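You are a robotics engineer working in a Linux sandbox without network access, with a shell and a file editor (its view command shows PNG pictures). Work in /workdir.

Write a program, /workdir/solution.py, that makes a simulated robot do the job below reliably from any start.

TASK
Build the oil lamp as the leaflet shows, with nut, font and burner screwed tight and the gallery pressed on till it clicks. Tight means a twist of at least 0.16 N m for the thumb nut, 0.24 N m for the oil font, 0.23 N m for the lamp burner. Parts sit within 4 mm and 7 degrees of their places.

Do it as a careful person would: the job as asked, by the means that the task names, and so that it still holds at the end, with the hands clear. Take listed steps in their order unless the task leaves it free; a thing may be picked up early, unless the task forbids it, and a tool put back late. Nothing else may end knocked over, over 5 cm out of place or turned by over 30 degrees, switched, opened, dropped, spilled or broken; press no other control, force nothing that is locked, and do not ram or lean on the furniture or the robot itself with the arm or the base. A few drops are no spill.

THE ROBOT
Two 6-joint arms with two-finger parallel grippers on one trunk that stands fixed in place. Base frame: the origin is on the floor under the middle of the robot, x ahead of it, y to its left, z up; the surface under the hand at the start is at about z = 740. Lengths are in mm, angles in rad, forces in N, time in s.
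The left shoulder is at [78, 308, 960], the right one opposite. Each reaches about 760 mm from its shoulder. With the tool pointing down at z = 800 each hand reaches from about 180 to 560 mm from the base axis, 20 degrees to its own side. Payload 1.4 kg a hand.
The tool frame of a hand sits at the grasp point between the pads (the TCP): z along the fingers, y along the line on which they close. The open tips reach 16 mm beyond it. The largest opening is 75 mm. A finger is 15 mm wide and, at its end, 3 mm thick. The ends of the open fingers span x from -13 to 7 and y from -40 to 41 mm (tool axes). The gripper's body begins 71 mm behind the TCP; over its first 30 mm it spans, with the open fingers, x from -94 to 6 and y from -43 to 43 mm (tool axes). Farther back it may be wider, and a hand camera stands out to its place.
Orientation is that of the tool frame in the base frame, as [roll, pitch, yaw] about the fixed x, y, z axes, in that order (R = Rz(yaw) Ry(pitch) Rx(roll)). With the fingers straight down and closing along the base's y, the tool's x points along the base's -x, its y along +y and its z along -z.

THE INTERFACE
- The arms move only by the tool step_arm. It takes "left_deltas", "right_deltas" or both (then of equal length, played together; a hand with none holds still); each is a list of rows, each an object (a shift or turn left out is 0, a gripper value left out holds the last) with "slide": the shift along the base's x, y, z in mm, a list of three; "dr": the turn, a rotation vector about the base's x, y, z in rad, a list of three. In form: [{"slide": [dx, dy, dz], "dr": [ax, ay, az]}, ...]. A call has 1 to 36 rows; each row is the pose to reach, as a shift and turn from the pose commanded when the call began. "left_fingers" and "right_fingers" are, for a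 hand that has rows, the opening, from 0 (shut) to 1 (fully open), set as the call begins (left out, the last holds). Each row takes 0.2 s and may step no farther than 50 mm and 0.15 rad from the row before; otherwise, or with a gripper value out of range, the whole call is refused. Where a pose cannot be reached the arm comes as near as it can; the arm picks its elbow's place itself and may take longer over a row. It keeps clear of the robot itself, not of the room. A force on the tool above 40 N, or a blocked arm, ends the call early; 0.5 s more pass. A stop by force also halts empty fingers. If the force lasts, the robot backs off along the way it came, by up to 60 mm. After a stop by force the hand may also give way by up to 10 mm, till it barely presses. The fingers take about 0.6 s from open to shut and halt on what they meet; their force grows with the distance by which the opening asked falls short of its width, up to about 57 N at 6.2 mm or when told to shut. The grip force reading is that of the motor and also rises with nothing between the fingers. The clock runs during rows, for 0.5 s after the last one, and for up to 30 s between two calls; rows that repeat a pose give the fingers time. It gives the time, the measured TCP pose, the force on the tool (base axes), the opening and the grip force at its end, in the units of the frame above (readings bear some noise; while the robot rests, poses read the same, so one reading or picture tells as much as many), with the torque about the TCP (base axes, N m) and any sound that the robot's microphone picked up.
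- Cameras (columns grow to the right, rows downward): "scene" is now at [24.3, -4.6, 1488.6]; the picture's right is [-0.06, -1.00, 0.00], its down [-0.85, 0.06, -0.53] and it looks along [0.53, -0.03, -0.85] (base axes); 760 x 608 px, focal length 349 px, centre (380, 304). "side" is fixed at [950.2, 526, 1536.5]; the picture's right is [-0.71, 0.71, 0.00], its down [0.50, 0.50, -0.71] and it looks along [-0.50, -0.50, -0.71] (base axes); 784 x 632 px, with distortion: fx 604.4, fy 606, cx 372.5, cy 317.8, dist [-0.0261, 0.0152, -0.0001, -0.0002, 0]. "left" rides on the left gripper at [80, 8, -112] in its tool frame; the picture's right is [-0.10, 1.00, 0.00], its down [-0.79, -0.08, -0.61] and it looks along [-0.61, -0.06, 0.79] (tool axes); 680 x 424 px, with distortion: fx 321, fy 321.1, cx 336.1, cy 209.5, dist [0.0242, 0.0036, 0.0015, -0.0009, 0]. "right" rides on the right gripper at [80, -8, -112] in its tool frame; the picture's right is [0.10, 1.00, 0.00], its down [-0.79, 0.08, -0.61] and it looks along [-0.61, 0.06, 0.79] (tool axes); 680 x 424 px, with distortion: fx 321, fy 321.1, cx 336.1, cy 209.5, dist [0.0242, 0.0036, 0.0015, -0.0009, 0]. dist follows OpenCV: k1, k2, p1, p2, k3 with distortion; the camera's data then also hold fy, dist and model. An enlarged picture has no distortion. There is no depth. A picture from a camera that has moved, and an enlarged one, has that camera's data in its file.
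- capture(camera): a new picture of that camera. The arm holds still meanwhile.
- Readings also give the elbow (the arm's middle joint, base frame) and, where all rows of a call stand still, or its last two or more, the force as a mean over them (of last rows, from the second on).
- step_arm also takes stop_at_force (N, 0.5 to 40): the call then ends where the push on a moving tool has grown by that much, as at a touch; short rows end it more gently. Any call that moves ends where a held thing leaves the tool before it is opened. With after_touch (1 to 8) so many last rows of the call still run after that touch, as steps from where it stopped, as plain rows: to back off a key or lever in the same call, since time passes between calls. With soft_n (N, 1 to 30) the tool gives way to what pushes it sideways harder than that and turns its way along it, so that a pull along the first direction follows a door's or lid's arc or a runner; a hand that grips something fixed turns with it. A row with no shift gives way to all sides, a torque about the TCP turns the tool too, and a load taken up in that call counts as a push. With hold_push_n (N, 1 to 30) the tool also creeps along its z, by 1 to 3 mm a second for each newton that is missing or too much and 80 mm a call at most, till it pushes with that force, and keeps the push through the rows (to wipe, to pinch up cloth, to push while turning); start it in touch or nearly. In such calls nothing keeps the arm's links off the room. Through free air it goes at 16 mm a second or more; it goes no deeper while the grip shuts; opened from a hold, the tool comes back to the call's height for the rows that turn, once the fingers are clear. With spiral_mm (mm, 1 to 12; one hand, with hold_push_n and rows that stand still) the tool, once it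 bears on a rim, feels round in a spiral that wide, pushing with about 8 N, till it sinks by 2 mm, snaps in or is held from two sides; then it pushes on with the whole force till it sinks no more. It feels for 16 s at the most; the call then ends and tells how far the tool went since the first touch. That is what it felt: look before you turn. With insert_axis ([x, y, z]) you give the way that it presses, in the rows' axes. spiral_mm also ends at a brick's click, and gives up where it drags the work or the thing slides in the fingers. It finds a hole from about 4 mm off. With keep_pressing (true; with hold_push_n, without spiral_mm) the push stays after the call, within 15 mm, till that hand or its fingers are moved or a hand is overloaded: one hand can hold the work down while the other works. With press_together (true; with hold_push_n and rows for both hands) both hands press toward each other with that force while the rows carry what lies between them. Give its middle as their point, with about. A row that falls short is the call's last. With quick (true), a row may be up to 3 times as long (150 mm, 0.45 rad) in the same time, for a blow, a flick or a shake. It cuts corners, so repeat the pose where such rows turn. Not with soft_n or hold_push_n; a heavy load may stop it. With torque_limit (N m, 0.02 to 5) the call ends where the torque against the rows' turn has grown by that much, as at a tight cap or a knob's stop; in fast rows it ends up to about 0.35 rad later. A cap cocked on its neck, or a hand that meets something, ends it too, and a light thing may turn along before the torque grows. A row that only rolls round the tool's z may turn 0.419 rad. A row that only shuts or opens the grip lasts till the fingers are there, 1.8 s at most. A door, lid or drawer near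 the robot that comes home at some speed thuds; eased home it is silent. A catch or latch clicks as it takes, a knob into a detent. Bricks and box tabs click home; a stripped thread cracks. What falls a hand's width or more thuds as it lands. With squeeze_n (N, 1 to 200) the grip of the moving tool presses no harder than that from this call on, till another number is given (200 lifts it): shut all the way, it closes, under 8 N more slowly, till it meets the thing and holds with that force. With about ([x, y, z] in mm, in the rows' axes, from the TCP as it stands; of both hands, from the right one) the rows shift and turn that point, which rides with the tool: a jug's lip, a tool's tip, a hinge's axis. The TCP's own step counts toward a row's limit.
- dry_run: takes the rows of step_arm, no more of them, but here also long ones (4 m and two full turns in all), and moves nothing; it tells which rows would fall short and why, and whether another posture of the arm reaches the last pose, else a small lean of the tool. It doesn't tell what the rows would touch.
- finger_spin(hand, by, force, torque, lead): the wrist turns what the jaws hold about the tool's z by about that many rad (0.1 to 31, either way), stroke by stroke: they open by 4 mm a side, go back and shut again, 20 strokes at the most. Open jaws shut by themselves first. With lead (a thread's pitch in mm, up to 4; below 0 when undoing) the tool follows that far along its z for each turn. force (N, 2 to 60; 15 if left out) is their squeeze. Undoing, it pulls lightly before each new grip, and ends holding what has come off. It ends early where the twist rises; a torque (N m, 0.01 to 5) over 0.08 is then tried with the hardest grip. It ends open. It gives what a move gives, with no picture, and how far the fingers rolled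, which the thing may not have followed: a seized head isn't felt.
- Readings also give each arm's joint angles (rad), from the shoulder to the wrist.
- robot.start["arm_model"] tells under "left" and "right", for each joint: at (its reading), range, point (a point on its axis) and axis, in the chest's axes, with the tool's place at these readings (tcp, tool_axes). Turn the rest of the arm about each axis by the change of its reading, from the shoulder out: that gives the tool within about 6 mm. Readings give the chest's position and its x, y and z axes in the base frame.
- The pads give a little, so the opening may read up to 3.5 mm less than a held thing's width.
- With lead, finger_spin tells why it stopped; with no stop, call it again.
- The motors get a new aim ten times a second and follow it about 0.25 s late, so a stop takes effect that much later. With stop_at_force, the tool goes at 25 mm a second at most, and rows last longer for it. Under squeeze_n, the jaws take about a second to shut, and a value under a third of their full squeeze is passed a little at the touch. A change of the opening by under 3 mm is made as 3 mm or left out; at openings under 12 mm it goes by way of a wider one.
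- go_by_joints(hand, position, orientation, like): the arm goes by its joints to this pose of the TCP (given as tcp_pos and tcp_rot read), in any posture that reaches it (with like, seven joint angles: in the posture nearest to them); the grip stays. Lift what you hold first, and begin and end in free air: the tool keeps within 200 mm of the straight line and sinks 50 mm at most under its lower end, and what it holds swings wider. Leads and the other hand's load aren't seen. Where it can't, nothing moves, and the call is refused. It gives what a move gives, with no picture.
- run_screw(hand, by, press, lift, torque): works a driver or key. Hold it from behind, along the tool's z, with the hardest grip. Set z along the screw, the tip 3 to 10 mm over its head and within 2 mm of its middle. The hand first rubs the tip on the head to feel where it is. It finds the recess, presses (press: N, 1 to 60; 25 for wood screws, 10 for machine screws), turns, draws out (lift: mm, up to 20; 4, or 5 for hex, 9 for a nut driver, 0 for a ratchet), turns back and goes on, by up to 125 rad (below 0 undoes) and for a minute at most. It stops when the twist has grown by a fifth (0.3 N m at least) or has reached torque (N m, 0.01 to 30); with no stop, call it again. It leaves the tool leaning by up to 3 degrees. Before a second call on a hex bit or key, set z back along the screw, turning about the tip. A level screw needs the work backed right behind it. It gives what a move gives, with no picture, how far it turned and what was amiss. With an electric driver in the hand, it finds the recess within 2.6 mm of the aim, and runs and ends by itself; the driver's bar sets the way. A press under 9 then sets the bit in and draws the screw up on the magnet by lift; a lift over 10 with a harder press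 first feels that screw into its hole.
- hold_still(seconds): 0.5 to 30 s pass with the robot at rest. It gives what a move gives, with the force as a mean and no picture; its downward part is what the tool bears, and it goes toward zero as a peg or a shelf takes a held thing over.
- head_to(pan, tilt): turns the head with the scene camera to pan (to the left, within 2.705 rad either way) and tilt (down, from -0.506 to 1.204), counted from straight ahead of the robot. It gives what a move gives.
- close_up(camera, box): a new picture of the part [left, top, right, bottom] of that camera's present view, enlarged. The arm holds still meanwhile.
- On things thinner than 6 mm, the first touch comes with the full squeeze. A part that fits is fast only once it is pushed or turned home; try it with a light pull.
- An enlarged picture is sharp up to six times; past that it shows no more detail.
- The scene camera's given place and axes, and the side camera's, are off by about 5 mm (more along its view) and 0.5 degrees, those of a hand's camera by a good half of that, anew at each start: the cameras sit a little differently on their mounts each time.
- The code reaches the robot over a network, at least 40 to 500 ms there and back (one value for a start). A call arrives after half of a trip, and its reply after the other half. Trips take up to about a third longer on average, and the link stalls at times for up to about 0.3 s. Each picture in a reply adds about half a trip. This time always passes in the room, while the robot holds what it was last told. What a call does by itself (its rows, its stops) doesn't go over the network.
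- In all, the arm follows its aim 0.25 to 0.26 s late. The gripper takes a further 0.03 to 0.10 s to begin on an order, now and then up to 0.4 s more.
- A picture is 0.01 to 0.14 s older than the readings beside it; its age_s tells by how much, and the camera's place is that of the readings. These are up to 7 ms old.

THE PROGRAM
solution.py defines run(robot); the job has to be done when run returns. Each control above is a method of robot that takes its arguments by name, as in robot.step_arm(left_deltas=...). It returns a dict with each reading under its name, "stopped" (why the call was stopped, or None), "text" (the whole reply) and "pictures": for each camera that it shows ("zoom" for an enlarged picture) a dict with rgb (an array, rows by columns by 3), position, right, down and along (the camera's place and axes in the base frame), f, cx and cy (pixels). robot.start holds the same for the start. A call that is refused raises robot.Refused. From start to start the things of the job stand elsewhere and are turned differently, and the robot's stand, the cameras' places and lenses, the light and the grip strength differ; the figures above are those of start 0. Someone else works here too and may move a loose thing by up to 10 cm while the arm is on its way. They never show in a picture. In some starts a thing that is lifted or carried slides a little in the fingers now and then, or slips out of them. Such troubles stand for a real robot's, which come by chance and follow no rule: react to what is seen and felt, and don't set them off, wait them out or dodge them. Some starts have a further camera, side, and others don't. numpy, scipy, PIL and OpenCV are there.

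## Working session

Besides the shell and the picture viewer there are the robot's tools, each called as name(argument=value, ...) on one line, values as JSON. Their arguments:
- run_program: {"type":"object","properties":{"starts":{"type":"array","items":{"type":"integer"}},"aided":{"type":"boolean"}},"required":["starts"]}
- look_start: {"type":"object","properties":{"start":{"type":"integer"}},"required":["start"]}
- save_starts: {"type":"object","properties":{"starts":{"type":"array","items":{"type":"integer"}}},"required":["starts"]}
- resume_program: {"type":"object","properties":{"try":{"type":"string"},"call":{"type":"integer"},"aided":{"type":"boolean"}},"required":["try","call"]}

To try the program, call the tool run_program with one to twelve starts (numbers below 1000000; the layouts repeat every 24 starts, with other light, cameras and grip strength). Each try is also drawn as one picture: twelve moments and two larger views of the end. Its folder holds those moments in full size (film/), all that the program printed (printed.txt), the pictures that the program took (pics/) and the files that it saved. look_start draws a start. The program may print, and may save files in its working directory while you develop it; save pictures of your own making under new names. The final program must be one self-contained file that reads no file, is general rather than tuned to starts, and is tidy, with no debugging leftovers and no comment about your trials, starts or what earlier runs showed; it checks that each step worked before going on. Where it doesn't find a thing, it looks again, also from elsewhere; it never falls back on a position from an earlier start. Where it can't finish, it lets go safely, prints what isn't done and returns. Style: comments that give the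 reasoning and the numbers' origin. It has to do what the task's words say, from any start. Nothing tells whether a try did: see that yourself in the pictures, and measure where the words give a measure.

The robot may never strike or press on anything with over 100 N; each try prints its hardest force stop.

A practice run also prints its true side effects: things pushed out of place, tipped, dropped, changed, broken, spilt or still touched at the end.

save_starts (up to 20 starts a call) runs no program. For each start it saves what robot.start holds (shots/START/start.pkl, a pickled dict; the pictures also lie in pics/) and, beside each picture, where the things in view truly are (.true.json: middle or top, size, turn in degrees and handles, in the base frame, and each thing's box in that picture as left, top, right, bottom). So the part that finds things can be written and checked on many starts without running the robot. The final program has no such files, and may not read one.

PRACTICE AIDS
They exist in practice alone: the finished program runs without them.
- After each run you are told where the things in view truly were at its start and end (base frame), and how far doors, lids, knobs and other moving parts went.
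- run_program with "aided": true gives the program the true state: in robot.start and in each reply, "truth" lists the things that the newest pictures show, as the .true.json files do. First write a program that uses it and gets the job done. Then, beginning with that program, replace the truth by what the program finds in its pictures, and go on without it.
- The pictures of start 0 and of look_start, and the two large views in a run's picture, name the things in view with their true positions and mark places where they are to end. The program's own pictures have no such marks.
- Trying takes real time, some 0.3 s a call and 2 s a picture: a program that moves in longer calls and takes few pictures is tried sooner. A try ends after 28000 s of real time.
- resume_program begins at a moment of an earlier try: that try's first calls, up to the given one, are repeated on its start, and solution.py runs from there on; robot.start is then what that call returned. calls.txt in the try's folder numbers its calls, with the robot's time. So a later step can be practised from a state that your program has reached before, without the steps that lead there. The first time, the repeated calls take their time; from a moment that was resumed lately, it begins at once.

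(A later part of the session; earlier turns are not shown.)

View /workdir/pics/a.png

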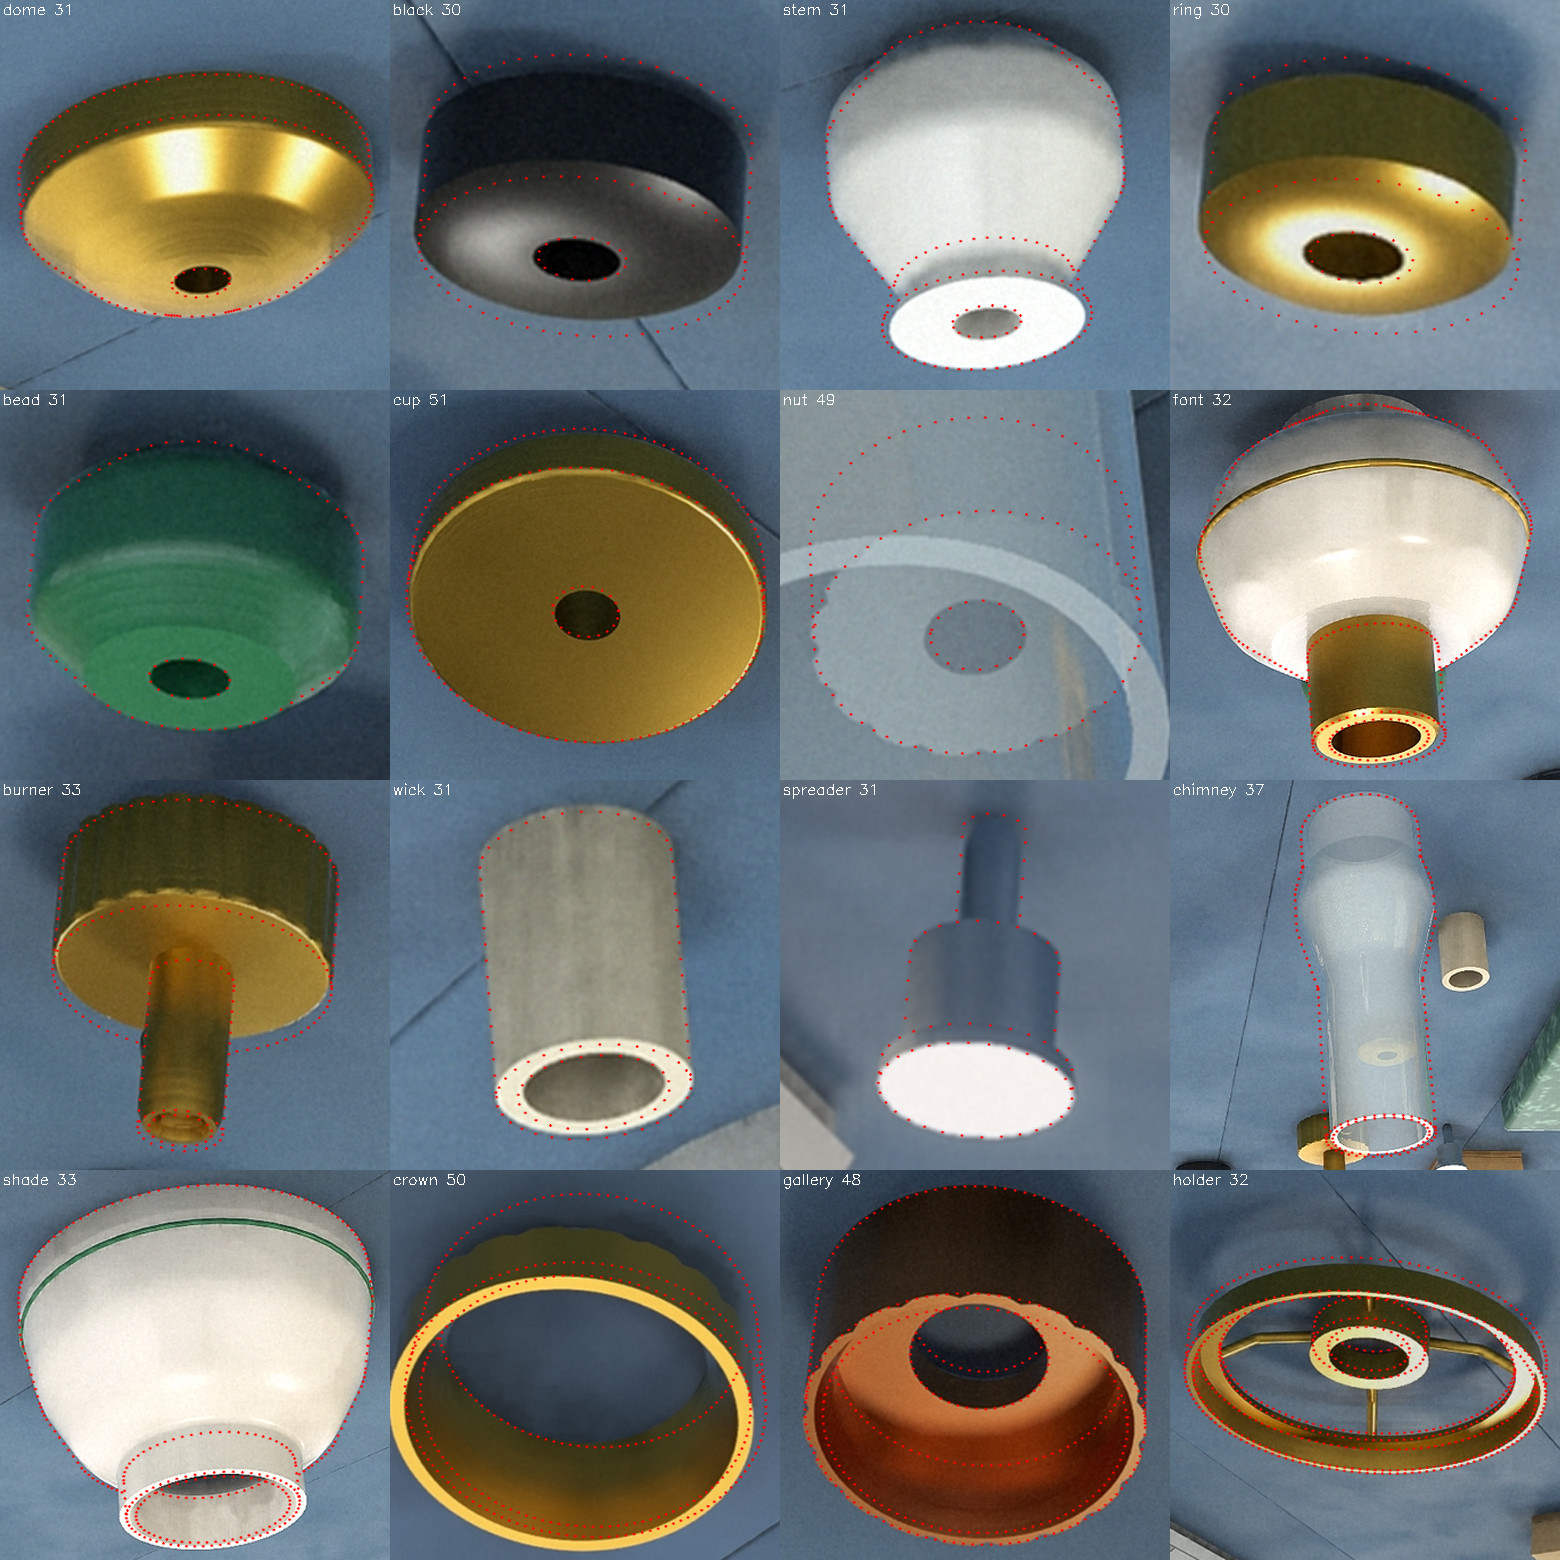

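```bash
cd /workdir; ls; ls dev runs; wc -l dev/*.py
```

```text
dev
pics
runs
shots
solution.py
start0
dev:
__pycache__
cal1.pkl
e0.py
e1.py
e2.py
e3.py
e4.py
e5.py
e6.py
e7.py
e8.py
kin.py
parts.py
rig.py
vis.py
world.py

runs:
002_start0
003_start0
004_start0
005_start0
005_start4
006_start0
006_start1
006_start11
006_start7
   27 dev/e0.py
   12 dev/e1.py
   17 dev/e2.py
    9 dev/e3.py
   20 dev/e4.py
   27 dev/e5.py
   16 dev/e6.py
   27 dev/e7.py
   14 dev/e8.py
   54 dev/kin.py
   81 dev/parts.py
   79 dev/rig.py
  141 dev/vis.py
  148 dev/world.py
  672 total
```

```bash
cd /workdir/dev; cat kin.py vis.py parts.py
```

```text
import numpy as np
from scipy.spatial.transform import Rotation
np.set_printoptions(precision=2,suppress=True,linewidth=170)
SIDE={'left':1,'right':-1}
def rot(v): return Rotation.from_rotvec(v).as_matrix()
def logr(R): return Rotation.from_matrix(R).as_rotvec()
def rx(a): c,s=np.cos(a),np.sin(a); return np.array([[1,0,0],[0,c,-s],[0,s,c]])
def ry(a): c,s=np.cos(a),np.sin(a); return np.array([[c,0,s],[0,1,0],[-s,0,c]])
def rz(a): c,s=np.cos(a),np.sin(a); return np.array([[c,-s,0],[s,c,0],[0,0,1]])
def pose(R,p):
    T=np.eye(4); T[:3,:3]=R; T[:3,3]=p; return T
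def inv(T): return pose(T[:3,:3].T,-T[:3,:3].T@T[:3,3])
WRIST=np.array([-44.,0,-166.3]); FORE=np.hypot(245,60); BEND=np.arctan2(60,245)
LO=np.array([-2.58,-1.536,0.035,-1.536,-1.536,-2.059]); HI=np.array([2.58,2.059,3.054,1.536,1.536,2.059])
def fk(h,q,full=False):
    Z=rz(q[0]); p0=np.array([60,300*SIDE[h],960.]); p1=p0+Z@[20,0,0]
    p2=p1+Z@ry(q[1])@[0,0,264]; p3=p2+Z@ry(q[1]+q[2])@[-60,0,245]
    R3=Z@ry(q[1]+q[2]+q[3]); p4=p3+R3@[0,0,74]; R=R3@rx(q[4])@rz(q[5])
    T=pose(R,p4-R@WRIST)
    if full: return T,np.array([p0,p1,p2,p3,p4,p4]),np.array([[0,0,1],Z[:,1],Z[:,1],Z[:,1],R3[:,0],R[:,2]])
    return T
def ik(h,T):
    R=T[:3,:3]; W=T[:3,3]+R@WRIST-[60,300*SIDE[h],960.]
    q0=np.arctan2(W[1],W[0]); M=rz(-q0)@R
    q4=np.arcsin(np.clip(-M[1,2],-1,1)); ph=np.arctan2(M[0,2],M[2,2])%(2*np.pi); q5=np.arctan2(M[1,0],M[1,1])
    a=np.hypot(W[0],W[1])-20-74*np.sin(ph); b=W[2]-74*np.cos(ph)
    c=(a*a+b*b-264**2-FORE**2)/(2*264*FORE)
    if abs(c)>1: return None
    e=np.arccos(c); q1=np.arctan2(a,b)-np.arctan2(FORE*np.sin(e),264+FORE*c)
    return np.array([q0,q1,e+BEND,ph-q1-e-BEND,q4,q5])
def ok(q,m=0.04): return q is not None and (q>LO+m).all() and (q<HI-m).all() and q[2]>BEND+0.15
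def read(r,h): return pose(Rotation.from_euler('xyz',r[h+'_tcp_rot']).as_matrix(),r[h+'_tcp_pos'])
def readq(r,h):
    j=np.array(r[h+'_joint angles']); s=-SIDE[h]
    return np.array([s*j[0],j[1],j[3],j[4],s*(j[5]-np.pi/2),s*j[6]])
def strip(r): return {k:v for k,v in r.items() if k!='text'}
class Arm:
    def __init__(s,robot,h): s.robot=robot; s.h=h; s.cmd=read(robot.start,h); s.r=robot.start
    def rows(s,Ts): return [{'slide':(T[:3,3]-s.cmd[:3,3]).tolist(),'dr':logr(T[:3,:3]@s.cmd[:3,:3].T).tolist()} for T in Ts]
    def send(s,Ts,**kw):
        for i in range(0,len(Ts),36):
            c=Ts[i:i+36]; s.r=s.robot.step_arm(**{s.h+'_deltas':s.rows(c)},**kw); s.cmd=c[-1]
            if s.r['stopped']: print('STOP',s.r['stopped'])
        return s.r
    def line(s,T,v=35,w=0.12,**kw):
        d=T[:3,3]-s.cmd[:3,3]; a=logr(T[:3,:3]@s.cmd[:3,:3].T); n=max(1,int(np.ceil(max(np.linalg.norm(d)/v,np.linalg.norm(a)/w))))
        return s.send([pose(rot(a*t)@s.cmd[:3,:3],s.cmd[:3,3]+d*t) for t in np.arange(1,n+1)/n],**kw)
    def joints(s,q,v=35,w=0.12,**kw):
        q0=ik(s.h,s.cmd); n=1
        while True:
            Ts=[fk(s.h,q0+(q-q0)*t) for t in np.arange(n+1)/n]
            if all(np.linalg.norm(a[:3,3]-b[:3,3])<v and np.linalg.norm(logr(a[:3,:3]@b[:3,:3].T))<w for a,b in zip(Ts,Ts[1:])): break
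            n+=1
        return s.send(Ts[1:],**kw)
import numpy as np, cv2
from kin import *
cv2.setNumThreads(1)
def unit(v): return v/np.maximum(np.linalg.norm(v,axis=-1,keepdims=True),1e-9)
def apply(T,X): return X@T[:3,:3].T+T[:3,3]

class Turned:
    """outline: (r,z) counter-clockwise; a third entry 0 marks a smooth corner"""
    def __init__(s,outline):
        s.outline=outline
        s.p=np.array([v[:2] for v in outline],float); s.sharp=np.array([len(v)<3 or v[2]>0 for v in outline])&(s.p[:,0]>0.01)
        s.d=np.roll(s.p,-1,0)-s.p; s.n=unit(np.c_[s.d[:,1],-s.d[:,0]]); s.vn=unit(s.n+np.roll(s.n,1,0))
        s.real=s.p[:,0]+s.d[:,0]/2>0.01
        s.radius=s.p[:,0].max(); s.height=s.p[:,1].max(); s.centre=np.array([0,0,(s.height+s.p[:,1].min())/2]); s.reach=np.linalg.norm(s.p-s.centre[1:],axis=1).max()
    def edges(s,eye,step):
        X,Tn,Nn,tag=[],[],[],[]
        rho,az=np.hypot(eye[0],eye[1]),np.arctan2(eye[1],eye[0])
        for i,(r,z) in enumerate(s.p):
            if r>0.01:
                n=max(12,int(2*np.pi*r/step)); a=az+(np.arange(n)+0.5)*2*np.pi/n
                toward=np.c_[rho*np.cos(a-az)-r,np.full(n,eye[2]-z)]
                f0,f1=toward@s.n[i-1]>0,toward@s.n[i]>0
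                a=a[(f0|f1) if s.sharp[i] else (f0!=f1)]
                c,sn=np.cos(a),np.sin(a); o=np.ones(len(a))
                X.append(np.c_[r*c,r*sn,z*o]); Tn.append(np.c_[-sn,c,0*o]); Nn.append(np.c_[s.vn[i,0]*c,s.vn[i,0]*sn,s.vn[i,1]*o]); tag.append(i*o)
            nr,nz=s.n[i]
            if s.real[i] and abs(nr)*rho>1e-6:
                k=(nr*r-nz*(eye[2]-z))/(nr*rho)
                if abs(k)<1:
                    n=max(1,int(round(np.linalg.norm(s.d[i])/step))); t=(np.arange(n)+0.5)/n; q=s.p[i]+t[:,None]*s.d[i]; o=np.ones((n,1)); u=unit(s.d[i])
                    for a in (az+np.arccos(k),az-np.arccos(k)):
                        c,sn=np.cos(a),np.sin(a)
                        X.append(np.c_[q[:,0]*c,q[:,0]*sn,q[:,1]]); Tn.append(o*[u[0]*c,u[0]*sn,u[1]]); Nn.append(o*[nr*c,nr*sn,nz]); tag.append(i+t)
        return np.vstack(X),np.vstack(Tn),np.vstack(Nn),np.concatenate(tag)
    def hides(s,X,eye):
        D=eye-X; p,d,n=s.p[s.real],s.d[s.real],s.n[s.real]
        A=(D[:,0]**2+D[:,1]**2)[:,None]; B=(X[:,0]*D[:,0]+X[:,1]*D[:,1])[:,None]; C=(X[:,0]**2+X[:,1]**2)[:,None]
        e=(n*p).sum(1)-n[:,1]*X[:,2:]; g=-n[:,1]*D[:,2:]; m=n[:,0]**2
        a,b,c=m*A-g*g,m*B-e*g,m*C-e*e
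        disc=np.where(m<1e-9,0,b*b-a*c); root=np.sqrt(np.abs(disc)); a=np.where(np.abs(a)<1e-9,1e-9,a); hit=np.zeros(len(X),bool)
        for t in ((-b+root)/a,(-b-root)/a):
            r=np.sqrt(np.abs(A*t*t+2*B*t+C))-p[:,0]; z=X[:,2:]+t*D[:,2:]-p[:,1]
            along=(r*d[:,0]+z*d[:,1])/(d*d).sum(1)
            hit|=((disc>=0)&(t>0)&(t<1)&(along>=0)&(along<=1)&(np.abs(r*n[:,0]+z*n[:,1])<0.05)).any(1)
        return hit

class Hull:
    def __init__(s,points):
        from scipy.spatial import ConvexHull
        s.v=np.array(points,float); h=ConvexHull(s.v); s.eq=h.equations
        s.lines=[]
        for i,tri in enumerate(h.simplices):
            for k,j in enumerate(h.neighbors[i]):
                if j>i and s.eq[i,:3]@s.eq[j,:3]<0.95: s.lines.append((s.v[tri[k-1]],s.v[tri[k-2]],unit(s.eq[i,:3]+s.eq[j,:3])))
        s.radius=np.hypot(s.v[:,0],s.v[:,1]).max(); s.height=s.v[:,2].max(); s.centre=(s.v.min(0)+s.v.max(0))/2; s.reach=np.linalg.norm(s.v-s.centre,axis=1).max()
    def edges(s,eye,step):
        X,Tn,Nn,tag=[],[],[],[]
        for i,(a,b,nn) in enumerate(s.lines):
            n=max(1,int(np.linalg.norm(b-a)/step)); t=(np.arange(n)[:,None]+0.5)/n
            X.append(a+t*(b-a)); Tn.append(0*t+unit(b-a)); Nn.append(0*t+nn); tag.append(np.full(n,-1.))
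        return np.vstack(X),np.vstack(Tn),np.vstack(Nn),np.concatenate(tag)
    def hides(s,X,eye):
        out=X@s.eq[:,:3].T+s.eq[:,3]; rate=(eye-X)@s.eq[:,:3].T; rate=np.where(np.abs(rate)<1e-9,1e-9,rate); t=-out/rate
        return np.where(rate<0,t,0).max(1).clip(0)<np.where(rate>0,t,1).min(1).clip(None,1)
def box(sx,sy,z0,z1): return Hull([[x*sx/2,y*sy/2,z] for x in(-1,1) for y in(-1,1) for z in(z0,z1)])

class View:
    def __init__(s,pic):
        s.T=pose(Rotation.from_matrix(np.array([pic['right'],pic['down'],pic['along']]).T).as_matrix(),pic['position'])
        s.f=pic['f']; s.fy=pic.get('fy',s.f); s.c=np.array([pic['cx'],pic['cy']])-0.5; rgb=np.ascontiguousarray(pic['rgb'])
        if 'dist' in pic:
            K=np.array([[s.f,0,s.c[0]],[0,s.fy,s.c[1]],[0,0,1]]); rgb=cv2.undistort(rgb,K,np.array(pic['dist'],float))
        s.rgb=rgb; s.size=np.array(rgb.shape[1::-1]); s._g=None
    def project(s,Xc): return Xc[...,:2]/np.maximum(Xc[...,2:],1)*[s.f,s.fy]+s.c
    def ray(s,uv): 
        d=(np.asarray(uv,float)-s.c)/[s.f,s.fy]; return np.concatenate([d,np.ones(d.shape[:-1]+(1,))],-1)
    @property
    def grad(s):
        if s._g is None:
            im=cv2.GaussianBlur(np.log(s.rgb.astype(np.float32)+40),(0,0),0.9)
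            s._g=[cv2.Sobel(im,-1,1,0,scale=1/8),cv2.Sobel(im,-1,0,1,scale=1/8)]
            s.noise=max(float(np.median(np.linalg.norm(s._g[0][::3,::3],axis=2))),0.002)
        return s._g

def outline(view,pieces,T,others=(),spacing=4.0,most=400):
    """pieces: [(shape,pose in the thing's frame)], T: thing in camera frame; others: [(shape, pose in camera frame)]"""
    Xs,Ts,Ns,tags=[],[],[],[]
    step=spacing*max(np.linalg.norm(T[:3,3]),60)/view.f
    for k,(sh,P) in enumerate(pieces):
        X,t,n,tag=sh.edges(inv(T@P)[:3,3],step); Xs.append(apply(P,X)); Ts.append(t@P[:3,:3].T); Ns.append(n@P[:3,:3].T); tags.append(np.c_[np.full(len(X),k),tag])
    X,t,n,tag=map(np.vstack,(Xs,Ts,Ns,tags))
    Xc=apply(T,X); uv=view.project(Xc); keep=(Xc[:,2]>20)&(uv>4).all(1)&(uv<view.size-5).all(1)
    idx=np.flatnonzero(keep); idx=idx[::len(idx)//(2*most)+1]
    for sh,P in [(sh,T@P) for sh,P in pieces]+list(others):
        if len(idx):
            Q=inv(P); idx=idx[~sh.hides(apply(Q@T,X[idx]+0.15*n[idx]),Q[:3,3])]
    X,t,tag,uv=X[idx],t[idx],tag[idx],uv[idx]
    d=unit(view.project(apply(T,X+0.05*t))-uv)
    return X,uv,np.c_[d[:,1],-d[:,0]],tag

def strength(view,uv,nrm,offs):
    P=(uv[:,None]+offs[None,:,None]*nrm[:,None]).astype(np.float32)
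    gx,gy=[cv2.remap(g,P[...,0],P[...,1],cv2.INTER_LINEAR,borderMode=cv2.BORDER_CONSTANT) for g in view.grad]
    nx,ny=nrm[:,0,None,None],nrm[:,1,None,None]
    across=np.linalg.norm(gx*nx+gy*ny,axis=2); along=np.linalg.norm(gy*nx-gx*ny,axis=2)
    return across/view.noise,along/view.noise

def find_edges(view,uv,nrm,reach):
    offs=np.arange(-np.ceil(reach)-1,np.ceil(reach)+1.1); g,al=strength(view,uv,nrm,offs)
    l,m,r=g[:,:-2],g[:,1:-1],g[:,2:]
    peak=(m>l)&(m>=r)&(m>2.2)&(al[:,1:-1]<0.45*m+0.7)
    at=offs[1:-1]+0.5*(l-r)/np.minimum(l-2*m+r,-1e-6)
    w=np.where(peak,m/(m+4),0)
    return np.where(peak,at,0),w

def jac(view,T,X,nrm):
    """edge offset per twist (rotation about, shift of the thing's origin, camera axes)"""
    Xc=apply(T,X); iz=1/Xc[:,2:]; a=nrm*[view.f,view.fy]*iz; g=np.c_[a,-(a*Xc[:,:2]*iz).sum(1)]
    return np.c_[np.cross(Xc-T[:3,3],g),g]
def nudge(T,x): return pose(rot(x[:3])@T[:3,:3],T[:3,3]+x[3:])
def twist(T,T0): return np.r_[logr(T[:3,:3]@T0[:3,:3].T),T[:3,3]-T0[:3,3]]

def shift_search(view,uv,nrm,reach,blur=1.0):
    """score of the outline for every shift within reach px"""
    reach=int(reach); lo=np.floor(uv.min(0)).astype(int)-reach-1; hi=np.ceil(uv.max(0)).astype(int)+reach+2
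    def crop(g):
        o=np.zeros((hi[1]-lo[1],hi[0]-lo[0],3),np.float32); a=np.maximum(lo,0); b=np.minimum(hi,view.size)
        o[a[1]-lo[1]:b[1]-lo[1],a[0]-lo[0]:b[0]-lo[0]]=g[a[1]:b[1],a[0]:b[0]]; return o/view.noise
    gx,gy=map(crop,view.grad); xx,xy,yy=(gx*gx).sum(2),(gx*gy).sum(2),(gy*gy).sum(2); tot=xx+yy
    bins=np.round(np.arctan2(nrm[:,1],nrm[:,0])/np.pi*12).astype(int)%12; S=np.zeros((2*reach+1,)*2,np.float32); q=np.round(uv).astype(int)-lo-reach
    for b in np.unique(bins):
        c,s=np.cos(b*np.pi/12),np.sin(b*np.pi/12); m=((c*c*xx+2*c*s*xy+s*s*yy)/(tot+9))**4
        m=cv2.GaussianBlur(m.astype(np.float32),(0,0),blur)
        for x,y in q[bins==b]: S+=m[y:y+2*reach+1,x:x+2*reach+1]
    return S/len(uv)

def draw(view,items,scale=2,crop=None):
    im=cv2.resize(view.rgb,None,fx=scale,fy=scale,interpolation=cv2.INTER_CUBIC)
    for uv,col in items:
        for u in uv: cv2.circle(im,tuple(np.round(((u+0.5)*scale-0.5)*16).astype(int).tolist()),12,col,-1,cv2.LINE_AA,4)
    return im
from vis import *
I=np.eye(4)
O={
'dome':[(4.6,0),(28,0),(28,7),(20,15,0),(11,20,0),(4.6,20)],
'black':[(4.6,0),(17,0),(17,14),(4.6,14)],
'stem':[(4.6,0),(13,0),(20,10,0),(20,18,0),(12,32),(14,38),(4.6,38)],
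'ring':[(4.6,0),(14,0),(14,12),(4.6,12)],
'bead':[(4.6,0),(12,0),(19,7,0),(19,17,0),(12,24,0),(4.6,24)],
'cup':[(4.6,0),(14,0),(25,6),(25,14.5),(4.6,14.5)],
'nut':[(4,0),(14,0),(14,12),(4,12)],
'font':[(0,0),(14,0),(30,12,0),(36,26,0),(32,40,0),(18,52,0),(14,52),(14,72),(10.5,72),(10.5,56),(0,56)],
'burner':[(0,0),(20,0),(20,17),(6,17),(6,41),(4.5,41),(4.5,20),(0,20)],
'wick':[(7,0),(9,0),(9,24),(7,24)],
'spreader':[(0,0),(3,0),(3,14),(7,14),(7,26),(9,26),(9,28),(0,28)],
'chimney':[(18,0),(20,0),(20,14,0),(23,24,0),(23,36,0),(17,58,0),(17,112),(15,112),(15,58,0),(18,14,0)],
'shade':[(54,0),(57,0),(57,10,0),(52,34,0),(42,52,0),(27,63),(27,76),(24,76),(24,60),(54,10,0)],
'crown':[(26,0),(28,0),(29.5,19),(27,19)],
'gallery':[(10,0),(24,0),(24,22),(21.5,22),(21.5,8),(10,8)],
}
PARTS={k:[(Turned(v),I)] for k,v in O.items()}
PARTS['holder']=[(Turned([(14.5,0),(20,0),(20,8),(14.5,8)]),I),(Turned([(52,14),(63,14),(63,26),(60,26),(60,17),(52,17)]),I)]
PARTS['base']=[(box(130,130,0,20),I),(Turned([(0,20),(4,20),(4,165),(2,168),(0,168)]),I)]
NAME={'lamp base':'base','foot dome':'dome','black ring':'black','lamp stem':'stem','brass ring':'ring','glass bead':'bead','brass cup':'cup','shade holder':'holder','round wick':'wick','flame spreader':'spreader','glass chimney':'chimney','lamp shade':'shade','shade crown':'crown','thumb nut':'nut','oil font':'font','lamp burner':'burner'}
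def truth(r):
    return {NAME[t['name']]:pose(rz(np.radians(t['yaw'])),[t['centre'][0],t['centre'][1],t['foot_top_z'][0]]) for t in r['truth'] if t['name'] in NAME}
def loadpic(f):
    import json; from PIL import Image
    p=json.load(open(f[:-4]+'.json')); p['rgb']=np.array(Image.open(f).convert('RGB')); return p
def save(name,ims,cols,w=None,h=None):
    from PIL import Image
    w=w or max(i.shape[1] for i in ims); h=h or max(i.shape[0] for i in ims)
    o=Image.new('RGB',(w*cols,h*((len(ims)+cols-1)//cols)))
    for k,i in enumerate(ims):
        s=min(w/i.shape[1],h/i.shape[0]); o.paste(Image.fromarray(i).resize((int(i.shape[1]*s),int(i.shape[0]*s)),Image.LANCZOS),((k%cols)*w,(k//cols)*h))
    o.save('/workdir/pics/'+name+'.png')
def cropdraw(v,uv,size=300,pad=8,col=(255,0,0)):
    c=(uv.min(0)+uv.max(0))/2; r=(uv.max(0)-uv.min(0)).max()/2+pad; s=size/(2*r)
    M=np.array([[s,0,size/2-s*c[0]],[0,s,size/2-s*c[1]]]); im=cv2.warpAffine(v.rgb,M,(size,size),flags=cv2.INTER_CUBIC)
    for u in uv@M[:,:2].T+M[:,2]: cv2.circle(im,tuple(np.round(u*16).astype(int).tolist()),11,col,-1,cv2.LINE_AA,4)
    return im

def finger_mask(v):
    return None
def locate_camera(v,things,T0,srot=0.05,spos=8.,rng=np.random.default_rng(0),mask=None):
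    """offline: camera pose from known things"""
    items=[]
    for n,P in things.items():
        if n in('chimney','spreader'): continue
        Tc=inv(T0)@P
        if Tc[2,3]<60: continue
        c=v.project(apply(Tc,np.array([0,0,10.])))
        if (c<0).any() or (c>v.size).any(): continue
        X,uv,nr,tag=outline(v,PARTS[n],Tc,most=60)
        if len(uv)<15: continue
        R=int(v.f*(3*srot+3*spos/Tc[2,3])*0.7)+5
        S=shift_search(v,uv,nr,R,1.5); S=np.maximum(S-np.median(S)-0.08,0)**2
        items.append((X.mean(0),P,S,R,v.project(apply(Tc,X.mean(0)))))
    if len(items)<3: return None
    sig=np.r_[[srot]*3,[spos]*3]; H=rng.normal(size=(20000,6))*sig
    for it,(k,sc) in enumerate(((17,.25),(9,.12),(5,.06),(3,.03),(1,.01))):
        Rs=Rotation.from_rotvec(H[:,:3]).as_matrix()@T0[:3,:3]; ps=T0[:3,3]+H[:,3:]; tot=-0.002*((H/sig)**2).sum(1)
        for x,P,S,R,u0 in items:
            Sd=cv2.dilate(S,np.ones((k,k),np.uint8)); u=v.project(np.einsum('nij,ni->nj',Rs,apply(P,x)-ps))-u0+R
            u=np.round(u).astype(int); g=((u>=0)&(u<=2*R)).all(1); tot[g]+=Sd[u[g,1],u[g,0]]
        top=H[np.argsort(-tot)[:100]]; H=np.r_[top,np.repeat(top,80,0)+rng.normal(size=(8000,6))*sig*sc]
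    T=nudge(T0,top[0])
    for reach in (4,3,2,1.5,1.2,1,1):
        A=[];b=[];N=0;cnt=0
        for n,P in things.items():
            if n in('chimney',): continue
            Tc=inv(T)@P
            if Tc[2,3]<60: continue
            X,uv,nr,tag=outline(v,PARTS[n],Tc,most=100,spacing=3)
            if mask is not None and len(uv): g=~mask[np.round(uv[:,1]).astype(int),np.round(uv[:,0]).astype(int)]; X,uv,nr=X[g],uv[g],nr[g]
            if len(uv)<10: continue
            at,w=find_edges(v,uv,nr,2*reach); w=w*np.exp(-0.5*(at/reach)**2); k=w.argmax(1); i=np.arange(len(k)); at,w=at[i,k],w[i,k]
            Xc=apply(Tc,X); g=jac(v,Tc,X,nr)[:,3:]; gw=g@T[:3,:3].T; Xw=apply(P,X)-T[:3,3]
            J=-np.c_[np.cross(Xw,gw),gw]; ww=np.sqrt(w/max(1,len(w)/40))
            A.append(J*ww[:,None]); b.append(at*ww); cnt+=(w>0.3).mean()>0.5
        A=np.vstack(A); b=np.concatenate(b); Hs=A.T@A+np.diag(1/sig**2); T=nudge(T,np.linalg.solve(Hs,A.T@b))
    return T,Hs,cnt
```

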